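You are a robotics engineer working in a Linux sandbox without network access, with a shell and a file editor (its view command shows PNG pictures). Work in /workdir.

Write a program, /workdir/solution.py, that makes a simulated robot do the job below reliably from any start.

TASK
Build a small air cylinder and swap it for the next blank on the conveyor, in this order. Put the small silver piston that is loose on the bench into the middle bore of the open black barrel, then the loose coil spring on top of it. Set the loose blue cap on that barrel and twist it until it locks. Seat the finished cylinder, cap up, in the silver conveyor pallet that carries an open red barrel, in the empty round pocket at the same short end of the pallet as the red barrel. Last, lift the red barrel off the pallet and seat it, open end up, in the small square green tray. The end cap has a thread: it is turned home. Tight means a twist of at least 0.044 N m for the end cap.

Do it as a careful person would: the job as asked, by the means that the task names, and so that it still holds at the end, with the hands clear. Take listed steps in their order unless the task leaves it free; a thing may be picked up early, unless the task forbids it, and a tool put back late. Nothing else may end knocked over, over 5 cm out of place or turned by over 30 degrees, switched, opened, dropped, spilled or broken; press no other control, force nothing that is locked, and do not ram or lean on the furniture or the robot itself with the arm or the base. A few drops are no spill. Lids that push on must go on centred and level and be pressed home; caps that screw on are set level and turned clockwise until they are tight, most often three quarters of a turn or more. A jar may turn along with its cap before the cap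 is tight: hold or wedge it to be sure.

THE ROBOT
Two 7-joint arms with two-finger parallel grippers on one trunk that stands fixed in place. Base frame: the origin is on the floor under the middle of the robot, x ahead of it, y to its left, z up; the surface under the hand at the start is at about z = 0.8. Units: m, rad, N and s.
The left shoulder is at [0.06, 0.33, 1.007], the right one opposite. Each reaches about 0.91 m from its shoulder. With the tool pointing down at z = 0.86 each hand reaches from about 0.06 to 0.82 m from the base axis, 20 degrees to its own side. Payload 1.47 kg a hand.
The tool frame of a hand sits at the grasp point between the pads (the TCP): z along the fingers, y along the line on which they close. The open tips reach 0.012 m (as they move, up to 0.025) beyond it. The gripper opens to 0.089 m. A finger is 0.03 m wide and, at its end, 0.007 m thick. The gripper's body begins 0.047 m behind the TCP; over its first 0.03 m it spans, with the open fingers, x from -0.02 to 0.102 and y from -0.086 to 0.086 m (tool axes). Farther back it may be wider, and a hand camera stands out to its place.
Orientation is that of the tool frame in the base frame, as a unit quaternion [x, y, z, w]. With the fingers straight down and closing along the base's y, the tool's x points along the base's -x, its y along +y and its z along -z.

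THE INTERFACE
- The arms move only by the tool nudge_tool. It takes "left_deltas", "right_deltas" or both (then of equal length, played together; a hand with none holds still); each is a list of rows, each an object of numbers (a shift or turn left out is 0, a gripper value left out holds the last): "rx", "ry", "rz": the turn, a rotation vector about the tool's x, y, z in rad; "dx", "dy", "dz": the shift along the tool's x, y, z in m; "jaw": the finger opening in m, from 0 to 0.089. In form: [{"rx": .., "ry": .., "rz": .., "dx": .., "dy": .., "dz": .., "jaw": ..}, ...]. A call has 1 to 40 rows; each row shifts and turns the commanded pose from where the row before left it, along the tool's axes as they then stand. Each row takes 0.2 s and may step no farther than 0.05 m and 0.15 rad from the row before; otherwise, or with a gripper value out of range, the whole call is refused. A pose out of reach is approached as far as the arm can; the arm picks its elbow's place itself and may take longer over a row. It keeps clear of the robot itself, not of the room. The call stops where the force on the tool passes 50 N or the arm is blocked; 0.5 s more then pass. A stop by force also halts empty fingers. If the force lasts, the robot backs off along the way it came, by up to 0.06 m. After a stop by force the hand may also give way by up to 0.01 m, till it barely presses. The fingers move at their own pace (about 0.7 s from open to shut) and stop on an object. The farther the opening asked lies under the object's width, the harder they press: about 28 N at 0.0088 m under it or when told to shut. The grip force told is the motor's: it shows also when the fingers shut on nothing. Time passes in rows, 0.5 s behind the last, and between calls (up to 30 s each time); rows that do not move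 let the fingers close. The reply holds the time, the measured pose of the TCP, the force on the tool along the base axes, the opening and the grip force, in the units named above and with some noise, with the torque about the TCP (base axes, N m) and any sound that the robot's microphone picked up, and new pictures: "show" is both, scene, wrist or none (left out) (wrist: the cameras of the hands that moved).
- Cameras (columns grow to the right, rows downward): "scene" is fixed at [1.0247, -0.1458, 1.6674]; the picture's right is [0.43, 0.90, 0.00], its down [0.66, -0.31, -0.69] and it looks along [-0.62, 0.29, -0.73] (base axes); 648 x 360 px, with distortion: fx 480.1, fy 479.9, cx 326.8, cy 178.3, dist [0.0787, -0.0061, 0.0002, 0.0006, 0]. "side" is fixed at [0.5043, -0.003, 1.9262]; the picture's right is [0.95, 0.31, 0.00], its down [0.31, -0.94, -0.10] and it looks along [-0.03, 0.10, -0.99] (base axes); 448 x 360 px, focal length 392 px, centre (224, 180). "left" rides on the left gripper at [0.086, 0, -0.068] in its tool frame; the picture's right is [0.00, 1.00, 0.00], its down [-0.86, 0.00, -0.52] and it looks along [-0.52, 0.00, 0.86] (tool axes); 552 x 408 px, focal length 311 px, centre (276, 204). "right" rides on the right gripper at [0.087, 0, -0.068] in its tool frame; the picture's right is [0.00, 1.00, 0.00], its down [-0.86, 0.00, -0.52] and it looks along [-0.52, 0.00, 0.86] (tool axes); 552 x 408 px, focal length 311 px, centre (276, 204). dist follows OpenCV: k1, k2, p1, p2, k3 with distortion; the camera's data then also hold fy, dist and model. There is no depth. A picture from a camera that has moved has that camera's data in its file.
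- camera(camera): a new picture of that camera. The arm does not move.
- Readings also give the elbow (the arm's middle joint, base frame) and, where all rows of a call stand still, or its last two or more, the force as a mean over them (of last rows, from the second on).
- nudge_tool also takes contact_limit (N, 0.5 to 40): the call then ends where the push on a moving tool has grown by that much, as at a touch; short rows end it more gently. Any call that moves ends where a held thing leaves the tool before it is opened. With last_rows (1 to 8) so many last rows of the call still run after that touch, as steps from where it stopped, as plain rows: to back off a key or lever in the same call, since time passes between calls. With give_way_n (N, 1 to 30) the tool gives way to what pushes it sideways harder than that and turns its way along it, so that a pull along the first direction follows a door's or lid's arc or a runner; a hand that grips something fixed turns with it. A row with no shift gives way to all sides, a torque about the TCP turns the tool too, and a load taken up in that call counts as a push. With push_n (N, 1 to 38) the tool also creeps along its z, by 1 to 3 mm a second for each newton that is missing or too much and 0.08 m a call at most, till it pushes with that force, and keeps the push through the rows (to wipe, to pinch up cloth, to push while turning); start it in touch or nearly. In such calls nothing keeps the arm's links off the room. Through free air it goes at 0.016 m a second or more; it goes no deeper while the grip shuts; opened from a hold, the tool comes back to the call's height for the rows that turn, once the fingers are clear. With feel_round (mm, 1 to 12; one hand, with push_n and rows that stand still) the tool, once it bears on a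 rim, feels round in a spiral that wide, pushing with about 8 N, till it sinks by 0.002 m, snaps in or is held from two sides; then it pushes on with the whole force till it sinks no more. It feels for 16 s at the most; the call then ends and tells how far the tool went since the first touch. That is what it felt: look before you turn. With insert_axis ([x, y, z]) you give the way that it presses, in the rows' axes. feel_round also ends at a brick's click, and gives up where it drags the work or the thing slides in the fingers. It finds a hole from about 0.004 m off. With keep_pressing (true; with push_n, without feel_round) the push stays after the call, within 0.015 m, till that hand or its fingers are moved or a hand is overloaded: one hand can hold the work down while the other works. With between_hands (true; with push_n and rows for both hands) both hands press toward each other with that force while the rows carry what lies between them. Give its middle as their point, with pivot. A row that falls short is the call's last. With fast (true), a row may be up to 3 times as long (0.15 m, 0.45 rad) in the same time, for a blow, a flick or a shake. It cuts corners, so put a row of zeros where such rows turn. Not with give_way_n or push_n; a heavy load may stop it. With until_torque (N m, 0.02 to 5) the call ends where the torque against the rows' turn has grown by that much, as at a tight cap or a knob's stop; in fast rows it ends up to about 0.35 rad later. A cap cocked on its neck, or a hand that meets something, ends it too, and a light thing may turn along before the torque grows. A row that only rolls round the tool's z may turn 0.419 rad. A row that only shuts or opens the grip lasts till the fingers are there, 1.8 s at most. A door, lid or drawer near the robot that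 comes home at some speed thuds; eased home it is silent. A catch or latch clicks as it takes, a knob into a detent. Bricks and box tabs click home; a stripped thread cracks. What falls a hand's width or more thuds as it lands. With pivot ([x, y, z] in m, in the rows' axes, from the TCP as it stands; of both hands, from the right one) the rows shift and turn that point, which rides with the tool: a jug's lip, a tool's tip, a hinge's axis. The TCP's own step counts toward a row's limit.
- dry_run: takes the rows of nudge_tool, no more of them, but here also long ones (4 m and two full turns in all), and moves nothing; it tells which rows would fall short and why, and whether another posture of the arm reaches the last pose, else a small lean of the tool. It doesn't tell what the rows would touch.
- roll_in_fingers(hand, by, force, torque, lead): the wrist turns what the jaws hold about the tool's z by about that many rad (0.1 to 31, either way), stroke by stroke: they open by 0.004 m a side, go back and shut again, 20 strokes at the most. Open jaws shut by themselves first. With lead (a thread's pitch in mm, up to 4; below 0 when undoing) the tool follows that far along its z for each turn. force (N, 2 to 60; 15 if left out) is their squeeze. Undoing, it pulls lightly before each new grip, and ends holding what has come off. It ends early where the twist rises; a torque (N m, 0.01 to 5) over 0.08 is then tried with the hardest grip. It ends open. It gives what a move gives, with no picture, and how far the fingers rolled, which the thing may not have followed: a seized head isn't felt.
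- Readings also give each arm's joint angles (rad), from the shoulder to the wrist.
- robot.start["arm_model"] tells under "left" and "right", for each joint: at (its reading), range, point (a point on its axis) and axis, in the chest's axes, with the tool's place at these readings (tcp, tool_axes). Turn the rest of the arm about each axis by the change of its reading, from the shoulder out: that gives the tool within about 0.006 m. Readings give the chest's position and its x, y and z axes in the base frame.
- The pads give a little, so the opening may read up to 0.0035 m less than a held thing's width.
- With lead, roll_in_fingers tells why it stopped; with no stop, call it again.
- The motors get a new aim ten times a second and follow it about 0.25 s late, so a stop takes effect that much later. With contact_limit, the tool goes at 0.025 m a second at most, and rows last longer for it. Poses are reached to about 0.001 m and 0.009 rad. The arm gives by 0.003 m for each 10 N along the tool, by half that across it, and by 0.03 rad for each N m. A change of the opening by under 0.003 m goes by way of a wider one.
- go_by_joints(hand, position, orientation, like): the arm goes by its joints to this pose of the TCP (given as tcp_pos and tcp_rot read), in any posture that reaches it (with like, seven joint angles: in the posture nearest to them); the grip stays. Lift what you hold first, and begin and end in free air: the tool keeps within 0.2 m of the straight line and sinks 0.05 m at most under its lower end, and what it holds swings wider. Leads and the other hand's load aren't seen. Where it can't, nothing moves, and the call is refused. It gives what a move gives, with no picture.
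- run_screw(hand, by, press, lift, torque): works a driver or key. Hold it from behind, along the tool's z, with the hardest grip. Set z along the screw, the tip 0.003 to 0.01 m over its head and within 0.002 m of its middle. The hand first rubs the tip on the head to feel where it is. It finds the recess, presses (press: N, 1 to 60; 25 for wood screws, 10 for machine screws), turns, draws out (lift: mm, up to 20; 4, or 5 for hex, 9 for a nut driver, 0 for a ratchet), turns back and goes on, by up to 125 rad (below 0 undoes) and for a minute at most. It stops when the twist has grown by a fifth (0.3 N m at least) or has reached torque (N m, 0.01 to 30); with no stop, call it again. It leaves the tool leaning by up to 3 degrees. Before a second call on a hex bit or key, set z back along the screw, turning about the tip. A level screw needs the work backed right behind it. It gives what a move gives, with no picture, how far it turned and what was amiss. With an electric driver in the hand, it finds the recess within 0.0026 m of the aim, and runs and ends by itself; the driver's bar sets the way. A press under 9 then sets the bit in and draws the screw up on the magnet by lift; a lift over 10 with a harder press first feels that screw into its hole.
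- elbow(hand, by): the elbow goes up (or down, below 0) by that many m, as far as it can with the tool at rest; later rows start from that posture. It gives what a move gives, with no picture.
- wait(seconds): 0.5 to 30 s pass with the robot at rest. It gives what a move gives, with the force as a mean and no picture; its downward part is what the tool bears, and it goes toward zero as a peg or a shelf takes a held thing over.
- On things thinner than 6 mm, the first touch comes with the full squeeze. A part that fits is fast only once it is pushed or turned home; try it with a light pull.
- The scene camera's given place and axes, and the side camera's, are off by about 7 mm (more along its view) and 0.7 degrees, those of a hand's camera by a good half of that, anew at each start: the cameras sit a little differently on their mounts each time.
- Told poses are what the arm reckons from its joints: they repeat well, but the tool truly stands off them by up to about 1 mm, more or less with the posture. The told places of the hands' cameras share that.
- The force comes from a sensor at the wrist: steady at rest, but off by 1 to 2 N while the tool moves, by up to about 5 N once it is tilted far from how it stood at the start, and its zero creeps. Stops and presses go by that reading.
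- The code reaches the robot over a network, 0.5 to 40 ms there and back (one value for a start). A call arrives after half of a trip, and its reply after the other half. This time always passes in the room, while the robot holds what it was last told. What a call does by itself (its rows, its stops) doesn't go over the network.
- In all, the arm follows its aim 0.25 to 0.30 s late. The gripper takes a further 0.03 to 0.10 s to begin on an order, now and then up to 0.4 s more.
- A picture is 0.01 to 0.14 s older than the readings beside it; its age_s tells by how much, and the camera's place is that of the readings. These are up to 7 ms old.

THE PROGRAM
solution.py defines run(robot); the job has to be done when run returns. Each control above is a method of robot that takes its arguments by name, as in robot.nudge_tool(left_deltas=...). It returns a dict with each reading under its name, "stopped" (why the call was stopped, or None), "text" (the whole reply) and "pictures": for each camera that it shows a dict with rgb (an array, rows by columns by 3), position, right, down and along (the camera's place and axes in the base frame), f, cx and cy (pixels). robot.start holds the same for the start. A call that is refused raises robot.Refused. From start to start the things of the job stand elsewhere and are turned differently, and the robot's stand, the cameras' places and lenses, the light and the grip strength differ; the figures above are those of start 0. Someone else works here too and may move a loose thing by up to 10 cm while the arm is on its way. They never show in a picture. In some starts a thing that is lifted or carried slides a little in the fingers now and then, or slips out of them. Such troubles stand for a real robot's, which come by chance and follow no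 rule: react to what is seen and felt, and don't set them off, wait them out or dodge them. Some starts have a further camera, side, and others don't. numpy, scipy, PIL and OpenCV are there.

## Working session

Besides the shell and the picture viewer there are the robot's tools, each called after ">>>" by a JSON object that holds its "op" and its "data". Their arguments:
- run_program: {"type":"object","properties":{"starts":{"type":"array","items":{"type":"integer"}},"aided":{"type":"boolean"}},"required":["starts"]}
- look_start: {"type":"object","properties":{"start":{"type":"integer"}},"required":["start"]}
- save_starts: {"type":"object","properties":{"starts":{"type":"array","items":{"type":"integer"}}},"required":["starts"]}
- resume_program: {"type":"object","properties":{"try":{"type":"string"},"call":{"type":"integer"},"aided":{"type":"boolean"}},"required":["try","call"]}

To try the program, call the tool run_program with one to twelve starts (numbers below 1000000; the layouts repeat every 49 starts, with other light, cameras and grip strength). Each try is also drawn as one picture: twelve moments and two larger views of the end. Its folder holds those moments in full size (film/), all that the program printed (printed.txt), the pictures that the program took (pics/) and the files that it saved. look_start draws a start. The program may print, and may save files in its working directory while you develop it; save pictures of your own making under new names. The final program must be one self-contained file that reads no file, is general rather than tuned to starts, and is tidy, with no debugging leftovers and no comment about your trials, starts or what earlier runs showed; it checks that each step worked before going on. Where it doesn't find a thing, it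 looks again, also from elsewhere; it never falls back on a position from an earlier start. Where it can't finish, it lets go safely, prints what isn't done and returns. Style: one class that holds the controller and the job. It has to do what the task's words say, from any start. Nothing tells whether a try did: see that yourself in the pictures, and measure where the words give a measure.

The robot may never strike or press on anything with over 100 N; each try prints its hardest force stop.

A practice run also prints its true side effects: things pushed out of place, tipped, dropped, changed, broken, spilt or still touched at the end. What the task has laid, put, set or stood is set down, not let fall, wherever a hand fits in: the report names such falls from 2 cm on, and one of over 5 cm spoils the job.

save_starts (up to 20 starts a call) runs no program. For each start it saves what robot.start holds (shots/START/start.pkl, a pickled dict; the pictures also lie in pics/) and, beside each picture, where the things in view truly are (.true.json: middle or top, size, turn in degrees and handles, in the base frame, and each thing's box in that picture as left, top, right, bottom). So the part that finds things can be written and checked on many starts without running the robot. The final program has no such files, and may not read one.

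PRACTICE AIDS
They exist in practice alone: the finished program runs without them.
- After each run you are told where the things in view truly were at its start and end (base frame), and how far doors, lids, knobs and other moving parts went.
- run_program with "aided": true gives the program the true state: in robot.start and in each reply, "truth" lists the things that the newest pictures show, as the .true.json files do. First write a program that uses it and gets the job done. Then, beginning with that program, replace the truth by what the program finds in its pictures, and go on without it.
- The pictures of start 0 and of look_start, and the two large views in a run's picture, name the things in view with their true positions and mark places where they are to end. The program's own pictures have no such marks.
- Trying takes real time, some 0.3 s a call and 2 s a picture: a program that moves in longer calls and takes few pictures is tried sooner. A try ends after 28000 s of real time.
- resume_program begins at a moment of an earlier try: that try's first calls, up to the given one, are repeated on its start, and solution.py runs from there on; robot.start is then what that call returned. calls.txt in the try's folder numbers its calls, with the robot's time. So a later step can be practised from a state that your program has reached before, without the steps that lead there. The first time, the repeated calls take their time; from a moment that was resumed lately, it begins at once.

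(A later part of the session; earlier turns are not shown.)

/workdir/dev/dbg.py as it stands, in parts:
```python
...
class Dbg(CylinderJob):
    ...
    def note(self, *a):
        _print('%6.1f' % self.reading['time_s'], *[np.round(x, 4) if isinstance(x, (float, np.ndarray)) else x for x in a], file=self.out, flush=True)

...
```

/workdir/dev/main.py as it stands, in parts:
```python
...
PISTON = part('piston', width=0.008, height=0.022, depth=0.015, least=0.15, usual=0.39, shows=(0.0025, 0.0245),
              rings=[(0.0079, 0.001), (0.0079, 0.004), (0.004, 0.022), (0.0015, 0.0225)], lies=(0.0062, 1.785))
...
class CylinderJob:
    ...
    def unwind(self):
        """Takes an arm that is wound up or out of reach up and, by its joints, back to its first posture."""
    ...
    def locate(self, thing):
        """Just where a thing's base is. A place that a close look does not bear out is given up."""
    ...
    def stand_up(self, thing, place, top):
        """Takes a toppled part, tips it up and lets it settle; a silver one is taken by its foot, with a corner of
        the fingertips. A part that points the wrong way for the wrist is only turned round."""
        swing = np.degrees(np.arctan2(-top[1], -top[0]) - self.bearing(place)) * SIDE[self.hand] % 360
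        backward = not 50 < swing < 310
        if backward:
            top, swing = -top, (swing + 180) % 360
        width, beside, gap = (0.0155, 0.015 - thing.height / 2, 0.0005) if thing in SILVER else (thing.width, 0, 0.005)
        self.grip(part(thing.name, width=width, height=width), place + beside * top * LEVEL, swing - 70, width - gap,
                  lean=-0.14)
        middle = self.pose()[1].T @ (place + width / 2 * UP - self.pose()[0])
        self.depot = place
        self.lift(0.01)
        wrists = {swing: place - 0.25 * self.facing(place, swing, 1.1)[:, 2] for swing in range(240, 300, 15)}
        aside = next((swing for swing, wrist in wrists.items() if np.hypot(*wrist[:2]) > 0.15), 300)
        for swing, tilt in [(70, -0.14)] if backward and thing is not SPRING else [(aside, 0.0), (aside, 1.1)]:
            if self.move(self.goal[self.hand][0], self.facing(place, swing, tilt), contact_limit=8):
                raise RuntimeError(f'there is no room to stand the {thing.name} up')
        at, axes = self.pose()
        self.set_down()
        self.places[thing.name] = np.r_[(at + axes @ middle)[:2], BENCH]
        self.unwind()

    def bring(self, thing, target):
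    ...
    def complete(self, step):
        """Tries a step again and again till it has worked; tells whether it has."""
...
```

>>> {"op": "run_program", "data": {"starts": [79,72,65,58,51,70], "aided": true}}

```text
start 79: the program ran to its end; ended at 879 s after 518 calls; force stops 0; side effects: none; picture: runs/041_start79/film.png
truly, at the start (base frame, m): small piston middle [0.35, -0.373, 0.811], turned -131.0 degrees; barrel black top [0.423, -0.066, 0.802], turned -102.0 degrees; coil spring middle [0.433, -0.188, 0.808], turned -32.0 degrees; narrow-bore barrel middle [0.423, -0.066, 0.812], turned -65.0 degrees; pallet 07 front left pocket top [0.711, 0.274, 0.965], turned -90.0 degrees; wide-bore barrel middle [0.711, 0.208, 0.977], turned -80.0 degrees; green sample tray top [0.51, -0.053, 0.804], turned -87.0 degrees; end cap middle [0.386, -0.2, 0.804], turned -90.0 degrees
truly, at the end (base frame, m): small piston middle [0.712, 0.275, 0.978], turned -166.0 degrees; barrel black top [0.711, 0.275, 0.967], turned 173.0 degrees; coil spring middle [0.712, 0.274, 0.98], turned -98.0 degrees; narrow-bore barrel middle [0.711, 0.275, 0.977], turned -150.0 degrees; pallet 07 front left pocket top [0.711, 0.274, 0.965], turned -90.0 degrees; wide-bore barrel middle [0.51, -0.053, 0.816], turned -111.0 degrees; green sample tray top [0.51, -0.053, 0.804], turned -87.0 degrees; cap feed button middle [0.555, -0.541, 0.854], slid to -0.0 (shut 0.0, open 0.003); spring feed button middle [0.555, -0.589, 0.854], slid to -0.0 (shut 0.0, open 0.003); belt stop button middle [0.555, -0.493, 0.854], slid to -0.0 (shut 0.0, open 0.003); belt start button middle [0.555, -0.445, 0.854], slid to -0.0 (shut 0.0, open 0.003)
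truly, parts that move: breaker box door turns from 0 (shut) to 100 (open) degrees: 0 at the start, 0 to 0 on the way, 0 at the end; belt start button slides from 0 (shut) to 3 (open) mm: -0 at the start, -0 to -0 on the way, -0 at the end; right data plug front screw turns from 0 (shut) to 720 (open) degrees: 0 at the start, 0 to 0 on the way, 0 at the end; main switch turns from 0 (shut) to 90 (open) degrees: 90 at the start, 90 to 90 on the way, 90 at the end; belt stop button slides from 0 (shut) to 3 (open) mm: -0 at the start, -0 to -0 on the way, -0 at the end; right data plug back screw turns from 0 (shut) to 720 (open) degrees: 0 at the start, 0 to 0 on the way, 0 at the end; cap feed button slides from 0 (shut) to 3 (open) mm: -0 at the start, -0 to -0 on the way, -0 at the end; spring feed button slides from 0 (shut) to 3 (open) mm: -0 at the start, -0 to -0 on the way, -0 at the end
Trouble: that is the spring, not the piston.
Trouble: the cylinder had fallen over.
Trouble: the cylinder had fallen over.
Trouble: the red barrel is not where it was seen.
Trouble: the red barrel had fallen over.
Trouble: the red barrel had fallen over.

start 72: the program ran to its end; ended at 956 s after 570 calls; force stops 0; side effects: none; picture: runs/041_start72/film.png
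truly, at the start (base frame, m): small piston middle [0.388, -0.245, 0.811], turned 144.0 degrees; barrel black top [0.272, 0.023, 0.802], turned 55.0 degrees; coil spring middle [0.343, -0.056, 0.808], turned 100.0 degrees; narrow-bore barrel middle [0.272, 0.023, 0.812], turned 92.0 degrees; pallet 07 front left pocket top [0.711, 0.274, 0.965], turned -90.0 degrees; wide-bore barrel middle [0.711, 0.208, 0.977], turned -80.0 degrees; green sample tray top [0.528, -0.121, 0.804], turned 2.0 degrees; end cap middle [0.43, -0.11, 0.804], turned -90.0 degrees; green sample tray middle [0.528, -0.121, 0.805], turned 2.0 degrees
truly, at the end (base frame, m): barrel black top [0.711, 0.274, 0.967], turned 41.0 degrees; narrow-bore barrel middle [0.711, 0.274, 0.977], turned 78.0 degrees; pallet 07 front left pocket top [0.711, 0.274, 0.965], turned -90.0 degrees; wide-bore barrel middle [0.528, -0.121, 0.816], turned -73.0 degrees; green sample tray top [0.528, -0.121, 0.804], turned 2.0 degrees; cap feed button middle [0.555, -0.541, 0.854], slid to -0.0 (shut 0.0, open 0.003); spring feed button middle [0.555, -0.589, 0.854], slid to -0.0 (shut 0.0, open 0.003); belt stop button middle [0.555, -0.493, 0.854], slid to -0.0 (shut 0.0, open 0.003); belt start button middle [0.555, -0.445, 0.854], slid to -0.0 (shut 0.0, open 0.003)
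truly, parts that move: circuit breaker turns from 0 (shut) to 50 (open) degrees: 50 at the start, 50 to 50 on the way, 50 at the end; breaker box door turns from 0 (shut) to 100 (open) degrees: 0 at the start, 0 to 0 on the way, 0 at the end; left data plug front screw turns from 0 (shut) to 720 (open) degrees: 0 at the start, 0 to 0 on the way, 0 at the end; belt start button slides from 0 (shut) to 3 (open) mm: -0 at the start, -0 to -0 on the way, -0 at the end; right data plug front screw turns from 0 (shut) to 720 (open) degrees: 0 at the start, 0 to 0 on the way, 0 at the end; cap feed button slides from 0 (shut) to 3 (open) mm: -0 at the start, -0 to -0 on the way, -0 at the end; spring feed button slides from 0 (shut) to 3 (open) mm: -0 at the start, -0 to -0 on the way, -0 at the end; belt stop button slides from 0 (shut) to 3 (open) mm: -0 at the start, -0 to -0 on the way, -0 at the end
Trouble: that is the spring, not the piston.
Trouble: the piston is not where it was seen.
Trouble: the cylinder had fallen over.
Trouble: the red barrel had fallen over.
Trouble: the red barrel had fallen over.

start 65: the program ran to its end; ended at 844 s after 473 calls; force stops 0; side effects: none; picture: runs/041_start65/film.png
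truly, at the start (base frame, m): small piston middle [0.312, 0.255, 0.811], turned 172.0 degrees; barrel black top [0.337, 0.32, 0.802], turned 56.0 degrees; coil spring middle [0.396, 0.293, 0.808], turned 5.0 degrees; narrow-bore barrel middle [0.337, 0.32, 0.812], turned 93.0 degrees; pallet 07 front left pocket top [0.344, 0.732, 0.965], turned -45.0 degrees; wide-bore barrel middle [0.391, 0.685, 0.977], turned -35.0 degrees; green sample tray top [0.392, 0.434, 0.804], turned 103.0 degrees; left data plug front screw middle [0.516, 0.531, 0.864], turned to 0.0 degrees (shut 0.0, open 720.0); workpiece pallet middle [0.407, 0.748, 0.951], turned -45.0 degrees; left data plug back screw middle [0.549, 0.565, 0.864], turned to 0.0 degrees (shut 0.0, open 720.0); left data plug middle [0.532, 0.548, 0.856], turned -45.0 degrees; relay module middle [0.493, 0.426, 0.821], turned -33.0 degrees; green sample tray middle [0.392, 0.434, 0.805], turned 103.0 degrees; end cap middle [0.426, 0.253, 0.804], turned -45.0 degrees
truly, at the end (base frame, m): small piston middle [0.343, 0.732, 0.978], turned -112.0 degrees; barrel black top [0.343, 0.732, 0.967], turned 118.0 degrees; narrow-bore barrel middle [0.343, 0.732, 0.977], turned 155.0 degrees; pallet 07 front left pocket top [0.344, 0.732, 0.965], turned -45.0 degrees; wide-bore barrel middle [0.391, 0.434, 0.816], turned -71.0 degrees; green sample tray top [0.392, 0.434, 0.804], turned 103.0 degrees; end cap middle [0.343, 0.732, 0.99], turned 31.0 degrees; workpiece pallet middle [0.407, 0.747, 0.951], turned -45.0 degrees; left data plug front screw middle [0.516, 0.531, 0.864], turned to 0.0 degrees (shut 0.0, open 720.0); left data plug back screw middle [0.549, 0.565, 0.864], turned to 0.0 degrees (shut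 0.0, open 720.0); left data plug middle [0.532, 0.548, 0.856], turned -45.0 degrees; green sample tray middle [0.392, 0.434, 0.805], turned 103.0 degrees; relay module middle [0.493, 0.426, 0.821], turned -33.0 degrees
truly, parts that move: left data plug front screw turns from 0 (shut) to 720 (open) degrees: 0 at the start, 0 to 0 on the way, 0 at the end; left data plug back screw turns from 0 (shut) to 720 (open) degrees: 0 at the start, 0 to 0 on the way, 0 at the end; breaker box door turns from 0 (shut) to 100 (open) degrees: 0 at the start, 0 to 0 on the way, 0 at the end; belt start button slides from 0 (shut) to 3 (open) mm: -0 at the start, -0 to -0 on the way, -0 at the end; right data plug front screw turns from 0 (shut) to 720 (open) degrees: 0 at the start, 0 to 0 on the way, 0 at the end; main switch turns from 0 (shut) to 90 (open) degrees: 90 at the start, 90 to 90 on the way, 90 at the end; left clamp knob turns from 0 (shut) to 180 (open) degrees: 0 at the start, 0 to 0 on the way, 0 at the end; pallet stop slides from 0 (shut) to 28 (open) mm: -0 at the start, -0 to -0 on the way, -0 at the end
Trouble: the cylinder had fallen over.
Trouble: the cylinder had fallen over.
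Trouble: the red barrel had fallen over.
Trouble: the red barrel had fallen over.

start 58: the program ran to its end; ended at 902 s after 491 calls; force stops 0; side effects: none; picture: runs/041_start58/film.png
truly, at the start (base frame, m): small piston middle [0.319, -0.275, 0.811], turned 99.0 degrees; barrel black top [0.32, 0.017, 0.802], turned -125.0 degrees; coil spring middle [0.468, -0.252, 0.808], turned 9.0 degrees; narrow-bore barrel middle [0.32, 0.017, 0.812], turned -88.0 degrees; pallet 07 front left pocket top [0.711, 0.274, 0.965], turned -90.0 degrees; wide-bore barrel middle [0.711, 0.208, 0.977], turned -80.0 degrees; green sample tray top [0.566, -0.061, 0.804], turned -53.0 degrees
truly, at the end (base frame, m): small piston middle [0.711, 0.274, 0.978], turned -171.0 degrees; barrel black top [0.71, 0.274, 0.967], turned -83.0 degrees; narrow-bore barrel middle [0.71, 0.274, 0.977], turned -46.0 degrees; pallet 07 front left pocket top [0.711, 0.274, 0.965], turned -90.0 degrees; wide-bore barrel middle [0.566, -0.06, 0.816], turned -60.0 degrees; green sample tray top [0.566, -0.061, 0.804], turned -53.0 degrees
truly, parts that move: circuit breaker turns from 0 (shut) to 50 (open) degrees: 50 at the start, 50 to 50 on the way, 50 at the end; breaker box door turns from 0 (shut) to 100 (open) degrees: 0 at the start, 0 to 0 on the way, 0 at the end; right data plug front screw turns from 0 (shut) to 720 (open) degrees: 0 at the start, 0 to 0 on the way, 0 at the end; left data plug front screw turns from 0 (shut) to 720 (open) degrees: 0 at the start, 0 to 0 on the way, 0 at the end; left data plug back screw turns from 0 (shut) to 720 (open) degrees: 0 at the start, 0 to 0 on the way, 0 at the end; belt start button slides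 from 0 (shut) to 3 (open) mm: -0 at the start, -0 to -0 on the way, -0 at the end; belt stop button slides from 0 (shut) to 3 (open) mm: -0 at the start, -0 to -0 on the way, -0 at the end; main switch turns from 0 (shut) to 90 (open) degrees: 90 at the start, 90 to 90 on the way, 90 at the end
Trouble: the cylinder had fallen over.
Trouble: the cylinder had fallen over.
Trouble: the red barrel had fallen over.
Trouble: the red barrel had fallen over.

start 51: the program ran to its end; ended at 856 s after 506 calls; force stops 0; side effects: none; picture: runs/041_start51/film.png
truly, at the start (base frame, m): small piston middle [0.439, 0.017, 0.811], turned 80.0 degrees; barrel black top [0.416, -0.062, 0.802], turned 36.0 degrees; coil spring middle [0.336, -0.036, 0.808], turned -86.0 degrees; narrow-bore barrel middle [0.416, -0.062, 0.812], turned 73.0 degrees; pallet 07 front left pocket top [0.711, 0.274, 0.965], turned -90.0 degrees; wide-bore barrel middle [0.711, 0.208, 0.977], turned -80.0 degrees; green sample tray top [0.553, -0.208, 0.804], turned -36.0 degrees
truly, at the end (base frame, m): barrel black top [0.711, 0.275, 0.967], turned -40.0 degrees; narrow-bore barrel middle [0.711, 0.275, 0.977], turned -3.0 degrees; pallet 07 front left pocket top [0.711, 0.275, 0.965], turned -90.0 degrees; wide-bore barrel middle [0.553, -0.208, 0.816], turned -100.0 degrees; green sample tray top [0.553, -0.208, 0.804], turned -36.0 degrees; cap feed button middle [0.555, -0.541, 0.854], slid to -0.0 (shut 0.0, open 0.003); spring feed button middle [0.555, -0.589, 0.854], slid to -0.0 (shut 0.0, open 0.003); belt stop button middle [0.555, -0.493, 0.854], slid to -0.0 (shut 0.0, open 0.003); belt start button middle [0.555, -0.445, 0.854], slid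 to -0.0 (shut 0.0, open 0.003)
truly, parts that move: breaker box door turns from 0 (shut) to 100 (open) degrees: 0 at the start, 0 to 0 on the way, 0 at the end; left data plug front screw turns from 0 (shut) to 720 (open) degrees: 0 at the start, 0 to 0 on the way, 0 at the end; belt start button slides from 0 (shut) to 3 (open) mm: -0 at the start, -0 to -0 on the way, -0 at the end; right data plug front screw turns from 0 (shut) to 720 (open) degrees: 0 at the start, 0 to 0 on the way, 0 at the end; main switch turns from 0 (shut) to 90 (open) degrees: 90 at the start, 90 to 90 on the way, 90 at the end; right data plug back screw turns from 0 (shut) to 720 (open) degrees: 0 at the start, 0 to 0 on the way, 0 at the end; belt stop button slides from 0 (shut) to 3 (open) mm: -0 at the start, -0 to -0 on the way, -0 at the end; cap feed button slides from 0 (shut) to 3 (open) mm: -0 at the start, -0 to -0 on the way, -0 at the end
Trouble: that is the spring, not the piston.
Trouble: the cylinder had fallen over.
Trouble: the cylinder had fallen over.
Trouble: the red barrel had fallen over.
Trouble: the red barrel had fallen over.

start 70: the program ran to its end; ended at 803 s after 478 calls; force stops 0; side effects: none; picture: runs/041_start70/film.png
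truly, at the start (base frame, m): small piston middle [0.449, 0.196, 0.811], turned -45.0 degrees; barrel black top [0.414, 0.272, 0.802], turned -47.0 degrees; coil spring middle [0.271, 0.206, 0.808], turned 27.0 degrees; narrow-bore barrel middle [0.414, 0.272, 0.812], turned -10.0 degrees; pallet 07 front left pocket top [0.344, 0.732, 0.965], turned -45.0 degrees; wide-bore barrel middle [0.391, 0.685, 0.977], turned -35.0 degrees; green sample tray top [0.463, 0.407, 0.804], turned -67.0 degrees; end cap middle [0.408, 0.125, 0.804], turned -45.0 degrees
truly, at the end (base frame, m): small piston middle [0.344, 0.733, 0.978], turned -112.0 degrees; barrel black top [0.344, 0.732, 0.967], turned -109.0 degrees; narrow-bore barrel middle [0.344, 0.732, 0.977], turned -72.0 degrees; pallet 07 front left pocket top [0.344, 0.732, 0.965], turned -45.0 degrees; wide-bore barrel middle [0.463, 0.407, 0.816], turned -69.0 degrees; green sample tray top [0.463, 0.407, 0.804], turned -67.0 degrees; end cap middle [0.344, 0.732, 0.99], turned -82.0 degrees; workpiece pallet middle [0.407, 0.748, 0.951], turned -45.0 degrees; left data plug front screw middle [0.516, 0.531, 0.864], turned to 0.0 degrees (shut 0.0, open 720.0); left data plug middle [0.532, 0.548, 0.856], turned -45.0 degrees
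truly, parts that move: circuit breaker turns from 0 (shut) to 50 (open) degrees: 50 at the start, 50 to 50 on the way, 50 at the end; belt start button slides from 0 (shut) to 3 (open) mm: -0 at the start, -0 to -0 on the way, -0 at the end; breaker box door turns from 0 (shut) to 100 (open) degrees: 0 at the start, 0 to 0 on the way, 0 at the end; left data plug front screw turns from 0 (shut) to 720 (open) degrees: 0 at the start, 0 to 0 on the way, 0 at the end; main switch turns from 0 (shut) to 90 (open) degrees: 90 at the start, 90 to 90 on the way, 90 at the end; belt stop button slides from 0 (shut) to 3 (open) mm: -0 at the start, -0 to -0 on the way, -0 at the end; left data plug back screw turns from 0 (shut) to 720 (open) degrees: 0 at the start, 0 to 0 on the way, 0 at the end; cap feed button slides from 0 (shut) to 3 (open) mm: -0 at the start, -0 to -0 on the way, -0 at the end
Trouble: that is the spring, not the piston.
Trouble: the cylinder had fallen over.
Trouble: the red barrel had fallen over.
Trouble: the red barrel had fallen over.
```

```bash
cd /workdir; for s in 79 72 65 58 51 70; do echo "== $s"; grep 'TOPPL\|RESULT\|fallen \[\|NOW narrow\|NOW wide\|STOP\|msg\|Error\|PRINT' runs/041_start$s/say.txt | awk '/TOPPL/{p=1} p' | awk '!(/fallen \[/ && prev ~ /fallen \[/){print} {prev=$0}' | cut -c1-120; done
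```

```text
== 79
 418.2 TOPPLED cylinder 188.2108 False
 421.5       NOW narrow-bore barrel [0.434, -0.062, 0.82] tilt 90 was [0.428, -0.06, 0.812]
 458.0    fallen [ 0.4307 -0.0617  0.82  ] 0.878 [-0.7193  0.6947  0.    ] own [0.146, 0.054, 0.055]
 480.0 PRINT Trouble: the cylinder had fallen over.
 487.3       NOW narrow-bore barrel [0.428, -0.063, 0.82] tilt 90 was [0.434, -0.062, 0.82]
 506.5    fallen [ 0.4306 -0.0642  0.82  ] 0.865 [0.9135 0.4067 0.    ] own [0.101, 0.056, 0.162]
 534.9 PRINT Trouble: the cylinder had fallen over.
 542.2       NOW narrow-bore barrel [0.436, -0.06, 0.812] tilt 0 was [0.428, -0.063, 0.82]
 581.6 RESULT True
 704.2 TOPPLED red barrel 259.2576 True
 706.4       NOW wide-bore barrel [0.435, -0.057, 0.812] tilt 180 was [0.428, -0.06, 0.812]
 716.0       NOW wide-bore barrel [0.379, -0.079, 0.812] tilt 180 was [0.435, -0.057, 0.812]
 726.4    fallen [ 0.4093 -0.0785  0.8125] 0.133 [0. 0. 1.] own [0.233, 0.243, 0.238]
 726.4 PRINT Trouble: the red barrel is not where it was seen.
 754.8    fallen [ 0.3785 -0.0788  0.8125] 0.918 [0. 0. 1.] own [0.403, 0.41, 0.413]
 782.5 PRINT Trouble: the red barrel had fallen over.
 786.2       NOW wide-bore barrel [0.39, -0.076, 0.82] tilt 90 was [0.379, -0.079, 0.812]
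 799.6    fallen [ 0.3902 -0.0764  0.82  ] 0.909 [0.9976 0.0698 0.    ] own [0.422, 0.302, 0.401]
 827.9 PRINT Trouble: the red barrel had fallen over.
 833.0       NOW wide-bore barrel [0.392, -0.078, 0.812] tilt 0 was [0.39, -0.076, 0.82]
 853.3       NOW wide-bore barrel [0.51, -0.052, 0.845] tilt 0 was [0.392, -0.078, 0.812]
 861.0       NOW wide-bore barrel [0.51, -0.053, 0.817] tilt 1 was [0.51, -0.052, 0.845]
 872.0 RESULT True
== 72
 550.6 TOPPLED cylinder 249.0267 False
 552.7       NOW narrow-bore barrel [0.281, 0.031, 0.82] tilt 90 was [0.277, 0.027, 0.812]
 590.7    fallen [0.2776 0.0272 0.82  ] 0.769 [0.9976 0.0698 0.    ] own [0.273, 0.166, 0.094]
 626.2 PRINT Trouble: the cylinder had fallen over.
 632.3       NOW narrow-bore barrel [0.282, 0.033, 0.812] tilt 0 was [0.281, 0.031, 0.82]
 671.9 RESULT True
 795.6 TOPPLED red barrel 238.3551 True
 797.8       NOW wide-bore barrel [0.289, 0.03, 0.812] tilt 180 was [0.275, 0.03, 0.812]
 828.7    fallen [0.2887 0.0302 0.8125] 0.941 [0. 0. 1.] own [0.405, 0.421, 0.419]
 857.0 PRINT Trouble: the red barrel had fallen over.
 860.5       NOW wide-bore barrel [0.299, 0.023, 0.82] tilt 90 was [0.289, 0.03, 0.812]
 873.3    fallen [0.2982 0.0227 0.82  ] 0.944 [-0.809   0.5878  0.    ] own [0.412, 0.407, 0.313]
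 902.3 PRINT Trouble: the red barrel had fallen over.
 906.0       NOW wide-bore barrel [0.309, 0.017, 0.812] tilt 0 was [0.299, 0.023, 0.82]
 930.8       NOW wide-bore barrel [0.527, -0.122, 0.845] tilt 0 was [0.309, 0.017, 0.812]
 937.2       NOW wide-bore barrel [0.528, -0.121, 0.817] tilt 1 was [0.527, -0.122, 0.845]
 949.4 RESULT True
== 65
 387.7 TOPPLED cylinder 249.0408 True
 396.3       NOW narrow-bore barrel [0.35, 0.322, 0.816] tilt 180 was [0.347, 0.316, 0.812]
 434.7    fallen [0.3499 0.3217 0.8145] 0.917 [0. 0. 1.] own [0.021, 0.022, 0.025]
 459.7 PRINT Trouble: the cylinder had fallen over.
 467.9       NOW narrow-bore barrel [0.353, 0.323, 0.82] tilt 90 was [0.35, 0.322, 0.816]
 483.1    fallen [0.3531 0.3237 0.82  ] 0.913 [0.5592 0.829  0.    ] own [0.03, 0.06, 0.212]
 508.8 PRINT Trouble: the cylinder had fallen over.
 517.0       NOW narrow-bore barrel [0.356, 0.329, 0.812] tilt 0 was [0.353, 0.323, 0.82]
 540.8       NOW narrow-bore barrel [0.344, 0.732, 1.007] tilt 0 was [0.356, 0.329, 0.812]
 552.6       NOW narrow-bore barrel [0.343, 0.732, 0.978] tilt 0 was [0.344, 0.732, 1.007]
 566.0 RESULT True
 605.2       NOW wide-bore barrel [0.345, 0.316, 0.812] tilt 0 was [0.391, 0.685, 0.977]
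 674.5 TOPPLED red barrel 238.8755 True
 683.1       NOW wide-bore barrel [0.354, 0.329, 0.812] tilt 180 was [0.345, 0.316, 0.812]
 706.9    fallen [0.3537 0.3283 0.8125] 0.934 [0. 0. 1.] own [0.392, 0.419, 0.411]
 733.7 PRINT Trouble: the red barrel had fallen over.
 744.3       NOW wide-bore barrel [0.36, 0.339, 0.82] tilt 90 was [0.354, 0.329, 0.812]
 756.9    fallen [0.3597 0.3399 0.82  ] 0.925 [0.6157 0.788  0.    ] own [0.411, 0.301, 0.394]
 782.6 PRINT Trouble: the red barrel had fallen over.
 792.1       NOW wide-bore barrel [0.366, 0.349, 0.812] tilt 0 was [0.36, 0.339, 0.82]
 818.8       NOW wide-bore barrel [0.391, 0.433, 0.845] tilt 0 was [0.366, 0.349, 0.812]
 826.7       NOW wide-bore barrel [0.391, 0.434, 0.817] tilt 1 was [0.391, 0.433, 0.845]
 839.8 RESULT True
== 58
 437.9 TOPPLED cylinder 237.8919 True
 439.9       NOW narrow-bore barrel [0.334, 0.029, 0.816] tilt 180 was [0.323, 0.028, 0.812]
 477.6    fallen [0.3324 0.0273 0.8145] 0.919 [0. 0. 1.] own [0.021, 0.024, 0.025]
 506.0 PRINT Trouble: the cylinder had fallen over.
 512.1       NOW narrow-bore barrel [0.333, 0.029, 0.82] tilt 90 was [0.334, 0.029, 0.816]
 528.9    fallen [0.334  0.0284 0.82  ] 0.92 [0.8829 0.4695 0.    ] own [0.038, 0.06, 0.154]
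 557.9 PRINT Trouble: the cylinder had fallen over.
 566.0       NOW narrow-bore barrel [0.338, 0.031, 0.812] tilt 0 was [0.333, 0.029, 0.82]
 610.8 RESULT True
 738.8 TOPPLED red barrel 256.839 True
 740.7       NOW wide-bore barrel [0.34, 0.029, 0.812] tilt 180 was [0.326, 0.025, 0.812]
 767.8    fallen [0.3396 0.0285 0.8125] 0.927 [0. 0. 1.] own [0.386, 0.404, 0.407]
 796.0 PRINT Trouble: the red barrel had fallen over.
 801.0       NOW wide-bore barrel [0.352, 0.022, 0.82] tilt 90 was [0.34, 0.029, 0.812]
 813.8    fallen [0.3515 0.0208 0.82  ] 0.934 [-0.9397  0.342   0.    ] own [0.406, 0.375, 0.345]
 842.7 PRINT Trouble: the red barrel had fallen over.
 848.1       NOW wide-bore barrel [0.355, 0.017, 0.812] tilt 0 was [0.352, 0.022, 0.82]
 874.4       NOW wide-bore barrel [0.566, -0.061, 0.844] tilt 0 was [0.355, 0.017, 0.812]
 879.8       NOW wide-bore barrel [0.566, -0.06, 0.817] tilt 0 was [0.566, -0.061, 0.844]
 895.2 RESULT True
== 51
 395.3 TOPPLED cylinder 217.282 False
 397.7       NOW narrow-bore barrel [0.429, -0.055, 0.82] tilt 90 was [0.42, -0.057, 0.812]
 435.3    fallen [ 0.427  -0.0542  0.82  ] 0.93 [-0.9903  0.1392  0.    ] own [0.216, 0.067, 0.057]
 458.8 PRINT Trouble: the cylinder had fallen over.
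 482.5    fallen [ 0.4301 -0.0532  0.82  ] 0.923 [0.8829 0.4695 0.    ] own [0.077, 0.064, 0.161]
 511.0 PRINT Trouble: the cylinder had fallen over.
 518.3       NOW narrow-bore barrel [0.438, -0.051, 0.812] tilt 0 was [0.427, -0.055, 0.82]
 567.3 RESULT True
 696.7 TOPPLED red barrel 236.3913 True
 699.1       NOW wide-bore barrel [0.435, -0.053, 0.812] tilt 180 was [0.42, -0.056, 0.812]
 727.4    fallen [ 0.4332 -0.0537  0.8125] 0.941 [0. 0. 1.] own [0.402, 0.423, 0.425]
 755.0 PRINT Trouble: the red barrel had fallen over.
 759.1       NOW wide-bore barrel [0.445, -0.058, 0.82] tilt 90 was [0.435, -0.053, 0.812]
 771.8    fallen [ 0.4439 -0.0592  0.82  ] 0.923 [-0.9397  0.342   0.    ] own [0.415, 0.311, 0.4]
 799.1 PRINT Trouble: the red barrel had fallen over.
 804.5       NOW wide-bore barrel [0.456, -0.062, 0.812] tilt 0 was [0.445, -0.058, 0.82]
 828.9       NOW wide-bore barrel [0.552, -0.208, 0.845] tilt 0 was [0.456, -0.062, 0.812]
 836.4       NOW wide-bore barrel [0.553, -0.208, 0.817] tilt 1 was [0.552, -0.208, 0.845]
 850.6 RESULT True
== 70
 406.9 TOPPLED cylinder 259.2892 False
 409.2       NOW narrow-bore barrel [0.42, 0.279, 0.82] tilt 90 was [0.416, 0.272, 0.812]
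 443.0    fallen [0.4184 0.2757 0.82  ] 0.821 [0.3746 0.9272 0.    ] own [0.254, 0.175, 0.059]
 476.5 PRINT Trouble: the cylinder had fallen over.
 481.8       NOW narrow-bore barrel [0.423, 0.282, 0.812] tilt 0 was [0.42, 0.279, 0.82]
 505.5       NOW narrow-bore barrel [0.343, 0.733, 1.006] tilt 0 was [0.423, 0.282, 0.812]
 512.9       NOW narrow-bore barrel [0.343, 0.733, 0.985] tilt 1 was [0.343, 0.733, 1.006]
 521.3       NOW narrow-bore barrel [0.344, 0.732, 0.978] tilt 1 was [0.343, 0.733, 0.985]
 536.5 RESULT True
 576.0       NOW wide-bore barrel [0.42, 0.27, 0.812] tilt 0 was [0.391, 0.685, 0.977]
 650.9 TOPPLED red barrel 247.5679 True
 653.2       NOW wide-bore barrel [0.428, 0.274, 0.812] tilt 180 was [0.42, 0.27, 0.812]
 674.3    fallen [0.4272 0.2738 0.8125] 0.921 [0. 0. 1.] own [0.407, 0.402, 0.383]
 703.3 PRINT Trouble: the red barrel had fallen over.
 709.0       NOW wide-bore barrel [0.433, 0.286, 0.82] tilt 90 was [0.428, 0.274, 0.812]
 721.1    fallen [0.4325 0.2868 0.82  ] 0.901 [0.6691 0.7431 0.    ] own [0.427, 0.308, 0.332]
 749.1 PRINT Trouble: the red barrel had fallen over.
 754.7       NOW wide-bore barrel [0.439, 0.289, 0.812] tilt 0 was [0.433, 0.286, 0.82]
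 778.5       NOW wide-bore barrel [0.462, 0.408, 0.844] tilt 0 was [0.439, 0.289, 0.812]
 784.1       NOW wide-bore barrel [0.463, 0.407, 0.816] tilt 0 was [0.462, 0.408, 0.844]
 798.7 RESULT True
```

```bash
cd /workdir/dev; cp main.py main_v10.py; cat e13.py; ls ../runs | grep -c . ; grep -l TOPPLED ../runs/0[23]*/say.txt | tr '\n' ' '
```

```text
ATTEMPTS = 5


class Exp(Dbg):
    def topple(self, thing, swing):
        self.pick(thing)
        spot_ = self.home[thing.name]
        axes = self.stance(spot_, self.held.swing)
        self.travel(spot_ + 0.02 * UP - axes @ self.held.point, axes)
        self.go(self.goal[self.hand][0], self.facing(spot_, swing))
        self.go(self.goal[self.hand][0], self.facing(spot_, swing, 1.0))
        self.lower(0.05, 3)
        self.last_seen[thing.name] = self.held_base()
        self.release()
        self.note('TOPPLED', thing.name, swing)

    def run(self):
        self.home = {}
        for thing in SILVER:
            def first():
                self.use_hand_for(BARREL, thing); self.home[thing.name] = self.locate(thing)
            self.complete(first)
            for swing in (270, 210) if thing is PISTON else (240, 70, 270, 210):
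                self.complete(lambda: self.topple(thing, swing))
                self.complete(lambda: self.locate(thing))


def run(robot):
    global JOB
    JOB = Exp(robot)
    try:
        JOB.run()
    except Exception:
        import traceback; JOB.note(traceback.format_exc())
    finally:
        JOB.save()
152
../runs/028_start0/say.txt ../runs/029_start0/say.txt ../runs/039_start72/say.txt ../runs/039_start79/say.txt 
```

```bash
cd /workdir/dev; python - <<'EOF'
s=open('e13.py').read()
s=s.replace("        self.note('TOPPLED', thing.name, swing)","        self.unwind()\n        self.note('TOPPLED', thing.name, swing)")
s=s.replace("for swing in (270, 210) if thing is PISTON else (240, 70, 270, 210):","for swing in (270, 210) if thing is PISTON else (240, 200):")
s=s.replace("self.complete(lambda: self.locate(thing))","self.note('RESULT', self.complete(lambda: self.locate(thing)))")
open('e13.py','w').write(s)
EOF
cat main.py dbg.py e13.py > ../solution.py; python -m py_compile ../solution.py
```

```text
(no output)
```

>>> {"op": "run_program", "data": {"starts": [0,51,58], "aided": true}}

```text
start 0: the program ran to its end; ended at 693 s after 448 calls; force stops 0; side effects: none; picture: runs/042_start0/film.png
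truly, at the start (base frame, m): small piston middle [0.444, -0.192, 0.811], turned 26.0 degrees; barrel black top [0.367, -0.074, 0.802], turned -153.0 degrees; coil spring middle [0.277, -0.046, 0.808], turned -3.0 degrees; narrow-bore barrel middle [0.367, -0.074, 0.812], turned -116.0 degrees; pallet 07 front left pocket top [0.711, 0.274, 0.965], turned -90.0 degrees; wide-bore barrel middle [0.711, 0.208, 0.977], turned -80.0 degrees; green sample tray top [0.518, -0.033, 0.804], turned 141.0 degrees; end cap middle [0.319, -0.2, 0.804], turned -90.0 degrees; relay module middle [0.489, -0.125, 0.821], turned -78.0 degrees; green sample tray middle [0.518, -0.033, 0.805], turned 141.0 degrees
truly, at the end (base frame, m): small piston middle [0.448, -0.192, 0.806], turned -94.0 degrees; barrel black top [0.367, -0.074, 0.802], turned -153.0 degrees; coil spring middle [0.302, -0.042, 0.808], turned -32.0 degrees; narrow-bore barrel middle [0.367, -0.074, 0.812], turned -116.0 degrees; pallet 07 front left pocket top [0.711, 0.274, 0.965], turned -90.0 degrees; wide-bore barrel middle [0.711, 0.208, 0.977], turned -80.0 degrees; green sample tray top [0.518, -0.033, 0.804], turned 141.0 degrees; end cap middle [0.319, -0.2, 0.804], turned -90.0 degrees; relay module middle [0.491, -0.124, 0.821], turned -76.0 degrees; green sample tray middle [0.518, -0.033, 0.805], turned 141.0 degrees; left data plug middle [0.714, 0.011, 0.856], turned -90.0 degrees; right data plug front screw middle [0.703, -0.345, 0.864], turned to 0.0 degrees (shut 0.0, open 720.0)
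truly, parts that move: left data plug front screw turns from 0 (shut) to 720 (open) degrees: 0 at the start, 0 to 0 on the way, 0 at the end; breaker box door turns from 0 (shut) to 100 (open) degrees: 0 at the start, 0 to 0 on the way, 0 at the end; circuit breaker turns from 0 (shut) to 50 (open) degrees: 50 at the start, 50 to 50 on the way, 50 at the end; belt start button slides from 0 (shut) to 3 (open) mm: -0 at the start, -0 to -0 on the way, -0 at the end; right data plug front screw turns from 0 (shut) to 720 (open) degrees: 0 at the start, 0 to 0 on the way, 0 at the end; main switch turns from 0 (shut) to 90 (open) degrees: 90 at the start, 90 to 90 on the way, 90 at the end; belt stop button slides from 0 (shut) to 3 (open) mm: -0 at the start, -0 to -0 on the way, -0 at the end; right data plug back screw turns from 0 (shut) to 720 (open) degrees: 0 at the start, 0 to 0 on the way, 0 at the end
Trouble: that is the spring, not the piston.
Trouble: the piston had toppled.
Trouble: the fingers met something on the way to the piston.
Trouble: the fingers met something on the way to the piston.
Trouble: the fingers met something on the way to the piston.
Trouble: the piston is not where it was seen.
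Trouble: the piston is not where it was seen.
Trouble: the spring had toppled.
Trouble: the spring had toppled.

start 51: the program ran to its end; ended at 778 s after 501 calls; force stops 0; side effects: none; picture: runs/042_start51/film.png
truly, at the start (base frame, m): small piston middle [0.439, 0.017, 0.811], turned 80.0 degrees; barrel black top [0.416, -0.062, 0.802], turned 36.0 degrees; coil spring middle [0.336, -0.036, 0.808], turned -86.0 degrees; narrow-bore barrel middle [0.416, -0.062, 0.812], turned 73.0 degrees; pallet 07 front left pocket top [0.711, 0.274, 0.965], turned -90.0 degrees; wide-bore barrel middle [0.711, 0.208, 0.977], turned -80.0 degrees; green sample tray top [0.553, -0.208, 0.804], turned -36.0 degrees
truly, at the end (base frame, m): small piston middle [0.369, -0.013, 0.811], turned -153.0 degrees; barrel black top [0.416, -0.062, 0.802], turned 36.0 degrees; coil spring middle [0.302, 0.029, 0.808], turned -92.0 degrees; narrow-bore barrel middle [0.416, -0.062, 0.812], turned 73.0 degrees; pallet 07 front left pocket top [0.711, 0.274, 0.965], turned -90.0 degrees; wide-bore barrel middle [0.711, 0.208, 0.977], turned -80.0 degrees; green sample tray top [0.553, -0.208, 0.804], turned -36.0 degrees; end cap middle [0.389, -0.2, 0.804], turned -90.0 degrees; relay module middle [0.559, -0.125, 0.821], turned -78.0 degrees; green sample tray middle [0.553, -0.208, 0.805], turned -36.0 degrees; left data plug middle [0.714, 0.011, 0.856], turned -90.0 degrees
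truly, parts that move: breaker box door turns from 0 (shut) to 100 (open) degrees: 0 at the start, 0 to 0 on the way, 0 at the end; left data plug front screw turns from 0 (shut) to 720 (open) degrees: 0 at the start, 0 to 0 on the way, 0 at the end; belt start button slides from 0 (shut) to 3 (open) mm: -0 at the start, -0 to -0 on the way, -0 at the end; right data plug front screw turns from 0 (shut) to 720 (open) degrees: 0 at the start, 0 to 0 on the way, 0 at the end; main switch turns from 0 (shut) to 90 (open) degrees: 90 at the start, 90 to 90 on the way, 90 at the end; circuit breaker turns from 0 (shut) to 50 (open) degrees: 50 at the start, 50 to 50 on the way, 50 at the end; left data plug back screw turns from 0 (shut) to 720 (open) degrees: 0 at the start, 0 to 0 on the way, 0 at the end; cap feed button slides from 0 (shut) to 3 (open) mm: -0 at the start, -0 to -0 on the way, -0 at the end
Trouble: the piston is not where it was seen.
Trouble: that is the spring, not the piston.
Trouble: the fingers met something on the way to the piston.
Trouble: the fingers met something on the way to the piston.
Trouble: the piston had toppled.
Trouble: the spring had toppled.
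Trouble: the spring had toppled.

start 58: the program ran to its end; ended at 1598 s after 992 calls; force stops 0; side effects: piston silver was dropped, not set down; picture: runs/042_start58/film.png
truly, at the start (base frame, m): small piston middle [0.319, -0.275, 0.811], turned 99.0 degrees; barrel black top [0.32, 0.017, 0.802], turned -125.0 degrees; coil spring middle [0.468, -0.252, 0.808], turned 9.0 degrees; narrow-bore barrel middle [0.32, 0.017, 0.812], turned -88.0 degrees; pallet 07 front left pocket top [0.711, 0.274, 0.965], turned -90.0 degrees; wide-bore barrel middle [0.711, 0.208, 0.977], turned -80.0 degrees; green sample tray top [0.566, -0.061, 0.804], turned -53.0 degrees
truly, at the end (base frame, m): small piston middle [0.42, -0.382, 0.811], turned 53.0 degrees; barrel black top [0.32, 0.017, 0.802], turned -125.0 degrees; coil spring middle [0.475, -0.269, 0.808], turned 82.0 degrees; narrow-bore barrel middle [0.32, 0.017, 0.812], turned -88.0 degrees; pallet 07 front left pocket top [0.711, 0.274, 0.965], turned -90.0 degrees; wide-bore barrel middle [0.711, 0.208, 0.977], turned -80.0 degrees; green sample tray top [0.566, -0.061, 0.804], turned -53.0 degrees; end cap middle [0.469, -0.2, 0.804], turned -90.0 degrees; belt start button middle [0.555, -0.445, 0.854], slid to -0.0 (shut 0.0, open 0.003); right data plug middle [0.727, -0.345, 0.856], turned -90.0 degrees; relay module middle [0.639, -0.125, 0.821], turned -78.0 degrees; green sample tray middle [0.566, -0.061, 0.805], turned -53.0 degrees; right data cable middle [0.765, -0.278, 0.663]; left data plug front screw middle [0.69, 0.011, 0.864], turned to 0.0 degrees (shut 0.0, open 720.0); left data plug middle [0.714, 0.011, 0.856], turned -90.0 degrees; left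 data plug back screw middle [0.738, 0.011, 0.864], turned to 0.0 degrees (shut 0.0, open 720.0)
truly, parts that move: circuit breaker turns from 0 (shut) to 50 (open) degrees: 50 at the start, 50 to 50 on the way, 50 at the end; breaker box door turns from 0 (shut) to 100 (open) degrees: 0 at the start, 0 to 0 on the way, 0 at the end; belt start button slides from 0 (shut) to 3 (open) mm: -0 at the start, -0 to -0 on the way, -0 at the end; belt stop button slides from 0 (shut) to 3 (open) mm: -0 at the start, -0 to -0 on the way, -0 at the end; left data plug front screw turns from 0 (shut) to 720 (open) degrees: 0 at the start, 0 to 0 on the way, 0 at the end; left data plug back screw turns from 0 (shut) to 720 (open) degrees: 0 at the start, 0 to 0 on the way, 0 at the end; main switch turns from 0 (shut) to 90 (open) degrees: 90 at the start, 90 to 90 on the way, 90 at the end; cap feed button slides from 0 (shut) to 3 (open) mm: -0 at the start, -0 to -0 on the way, -0 at the end
Trouble: the piston is not where it was seen.
Trouble: the fingers met something on the way to the piston.
Trouble: the piston had toppled.
Trouble: a pose is out of reach.
Trouble: a pose is out of reach.
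Trouble: a pose is out of reach.
Trouble: a pose is out of reach.
Trouble: a pose is out of reach.
Trouble: that is the piston, not the spring.
Trouble: the fingers met something on the way to the spring.
Trouble: the fingers met something on the way to the spring.
Trouble: the spring is not where it was seen.
Trouble: the spring is not where it was seen.
Trouble: the spring is not where it was seen.
Trouble: that is the piston, not the spring.
Trouble: the spring is not where it was seen.
Trouble: the spring is not where it was seen.
Trouble: the spring is not where it was seen.
Trouble: the spring is nowhere to be seen.
Trouble: the spring had toppled.
```

```bash
cd /workdir; for s in 0 51 58; do echo "== $s"; grep 'TOPPL\|RESULT\|stand up\|NOW \|STOP\|msg\|Error\|PRINT' runs/042_start$s/say.txt | cut -c1-130; done
```

```text
== 0
  57.9 PRINT Trouble: that is the spring, not the piston.
 133.7 TOPPLED piston 270
 135.9       NOW small piston [0.447, -0.201, 0.806] tilt 102 was [0.444, -0.192, 0.811]
 158.7    stand up piston [ 0.4467 -0.2002  0.8   ] 95.0 off [-0.3  0.8] tilt 102 yaw -170.0
 189.4 PRINT Trouble: the piston had toppled.
 193.1       NOW small piston [0.448, -0.198, 0.811] tilt 0 was [0.447, -0.201, 0.806]
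 207.3 RESULT True
 258.7 TOPPLED piston 210
 260.9       NOW small piston [0.448, -0.192, 0.806] tilt 103 was [0.448, -0.198, 0.811]
 282.4    stand up piston [ 0.4474 -0.1925  0.8   ] 180.0 off [-0.6 -0.5] tilt 103 yaw -94.0
 292.1 PRINT Trouble: the fingers met something on the way to the piston.
 320.5    stand up piston [ 0.4467 -0.1926  0.8   ] 175.0 off [-1.3 -0.6] tilt 103 yaw -94.0
 329.7 PRINT Trouble: the fingers met something on the way to the piston.
 373.7    stand up piston [ 0.4934 -0.1328  0.8   ] 110.0 off [45.4 59.2] tilt 103 yaw -94.0
 377.2 PRINT Trouble: the fingers met something on the way to the piston.
 407.4 PRINT Trouble: the piston is not where it was seen.
 425.3 PRINT Trouble: the piston is not where it was seen.
 425.3 RESULT False
 498.8 TOPPLED spring 240
 500.8       NOW coil spring [0.293, -0.049, 0.808] tilt 90 was [0.277, -0.046, 0.808]
 523.5    stand up spring [ 0.2919 -0.0495  0.8   ] 170.0 off [-1.1 -0.5] tilt 90 yaw -96.0
 554.9 PRINT Trouble: the spring had toppled.
 557.9       NOW coil spring [0.291, -0.054, 0.808] tilt 0 was [0.293, -0.049, 0.808]
 570.9 RESULT True
 622.0 TOPPLED spring 200
 624.0       NOW coil spring [0.288, -0.039, 0.808] tilt 90 was [0.291, -0.054, 0.808]
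 645.3    stand up spring [ 0.289  -0.0393  0.8   ] 35.0 off [ 1.  -0.3] tilt 90 yaw 124.0
 675.8 PRINT Trouble: the spring had toppled.
 678.8       NOW coil spring [0.302, -0.042, 0.808] tilt 180 was [0.288, -0.039, 0.808]
 693.1 RESULT True
== 51
  52.1       NOW coil spring [0.289, 0.014, 0.808] tilt 0 was [0.336, -0.036, 0.808]
  55.1       NOW coil spring [0.282, 0.022, 0.808] tilt 0 was [0.289, 0.014, 0.808]
  56.5 PRINT Trouble: the piston is not where it was seen.
  81.4 PRINT Trouble: that is the spring, not the piston.
 159.2 TOPPLED piston 270
 161.3       NOW small piston [0.444, 0.009, 0.806] tilt 102 was [0.439, 0.017, 0.811]
 183.8    stand up piston [0.4419 0.0084 0.8   ] 145.0 off [-2.1 -0.6] tilt 102 yaw -126.0
 190.1 PRINT Trouble: the fingers met something on the way to the piston.
 214.9    stand up piston [0.4419 0.0085 0.8   ] 145.0 off [-2.1 -0.5] tilt 102 yaw -126.0
 221.4 PRINT Trouble: the fingers met something on the way to the piston.
 391.8    stand up piston [0.4418 0.0086 0.8   ] 145.0 off [-2.2 -0.4] tilt 102 yaw -126.0
 421.3 PRINT Trouble: the piston had toppled.
 424.5       NOW small piston [0.445, 0.011, 0.811] tilt 0 was [0.444, 0.009, 0.806]
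 437.4 RESULT True
 486.6 TOPPLED piston 210
 488.9       NOW small piston [0.369, -0.013, 0.811] tilt 0 was [0.445, 0.011, 0.811]
 511.1 RESULT True
 580.3 TOPPLED spring 240
 583.8       NOW coil spring [0.296, 0.021, 0.808] tilt 90 was [0.282, 0.022, 0.808]
 604.8    stand up spring [0.2948 0.0203 0.8   ] 0.0 off [-1.2 -0.7] tilt 90 yaw 89.0
 636.4 PRINT Trouble: the spring had toppled.
 641.5       NOW coil spring [0.31, 0.016, 0.808] tilt 180 was [0.296, 0.021, 0.808]
 654.4 RESULT True
 706.6 TOPPLED spring 200
 709.0       NOW coil spring [0.29, 0.029, 0.808] tilt 90 was [0.31, 0.016, 0.808]
 730.1    stand up spring [0.2888 0.0273 0.8   ] 40.0 off [-1.2 -1.7] tilt 90 yaw -50.0
 761.7 PRINT Trouble: the spring had toppled.
 765.0       NOW coil spring [0.302, 0.029, 0.808] tilt 0 was [0.29, 0.029, 0.808]
 777.7 RESULT True
== 58
  59.9       NOW small piston [0.34, -0.351, 0.811] tilt 0 was [0.319, -0.275, 0.811]
  64.3 PRINT Trouble: the piston is not where it was seen.
 142.8 TOPPLED piston 270
 146.7       NOW small piston [0.339, -0.356, 0.806] tilt 102 was [0.34, -0.351, 0.811]
 168.8    stand up piston [ 0.342  -0.3559  0.8   ] 85.0 off [3.  0.1] tilt 102 yaw 125.0
 175.5 PRINT Trouble: the fingers met something on the way to the piston.
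 200.9    stand up piston [ 0.3394 -0.3555  0.8   ] 80.0 off [0.4 0.5] tilt 102 yaw 125.0
 229.7 PRINT Trouble: the piston had toppled.
 234.2       NOW small piston [0.343, -0.357, 0.811] tilt 0 was [0.339, -0.356, 0.806]
 247.1 RESULT True
 281.1 PRINT Trouble: a pose is out of reach.
 333.3 PRINT Trouble: a pose is out of reach.
 384.2 PRINT Trouble: a pose is out of reach.
 440.1 PRINT Trouble: a pose is out of reach.
 495.7 PRINT Trouble: a pose is out of reach.
 502.9 msg call 318 right [0.322, -0.3061, 1.0698] F [0.0, 0.3, -0.2] jaw 0.0884 0.0 
 502.9       NOW small piston [0.42, -0.382, 0.811] tilt 0 was [0.345, -0.357, 0.811]
 524.4 RESULT True
 657.2 TOPPLED spring 240
 659.5       NOW coil spring [0.476, -0.266, 0.808] tilt 90 was [0.468, -0.252, 0.808]
 682.2 PRINT Trouble: that is the piston, not the spring.
 707.6    stand up spring [ 0.4749 -0.2651  0.8   ] 125.0 off [-1.1  0.9] tilt 90 yaw -143.0
 714.2 PRINT Trouble: the fingers met something on the way to the spring.
 738.4    stand up spring [ 0.4752 -0.2647  0.8   ] 130.0 off [-0.8  1.3] tilt 90 yaw -143.0
 745.6 PRINT Trouble: the fingers met something on the way to the spring.
 763.1 PRINT Trouble: the spring is not where it was seen.
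 780.4 PRINT Trouble: the spring is not where it was seen.
 780.4 RESULT False
 801.2 PRINT Trouble: the spring is not where it was seen.
 925.0 PRINT Trouble: that is the piston, not the spring.
 976.1 PRINT Trouble: the spring is not where it was seen.
1002.2 PRINT Trouble: the spring is not where it was seen.
1170.2 PRINT Trouble: the spring is not where it was seen.
1384.3 STOP call 865 left [0.2231, -0.1563, 1.0748] F [-0.1, -0.4, 1.0] jaw 0.0888 0.0 stopped in row 1 (left hand): the arm was b
1490.7 PRINT Trouble: the spring is nowhere to be seen.
1549.5    stand up spring [ 0.4762 -0.2671  0.8   ] 135.0 off [ 0.2 -1.1] tilt 90 yaw -143.0
1580.3 PRINT Trouble: the spring had toppled.
1585.6       NOW coil spring [0.475, -0.269, 0.808] tilt 0 was [0.476, -0.266, 0.808]
1598.4 RESULT True
```

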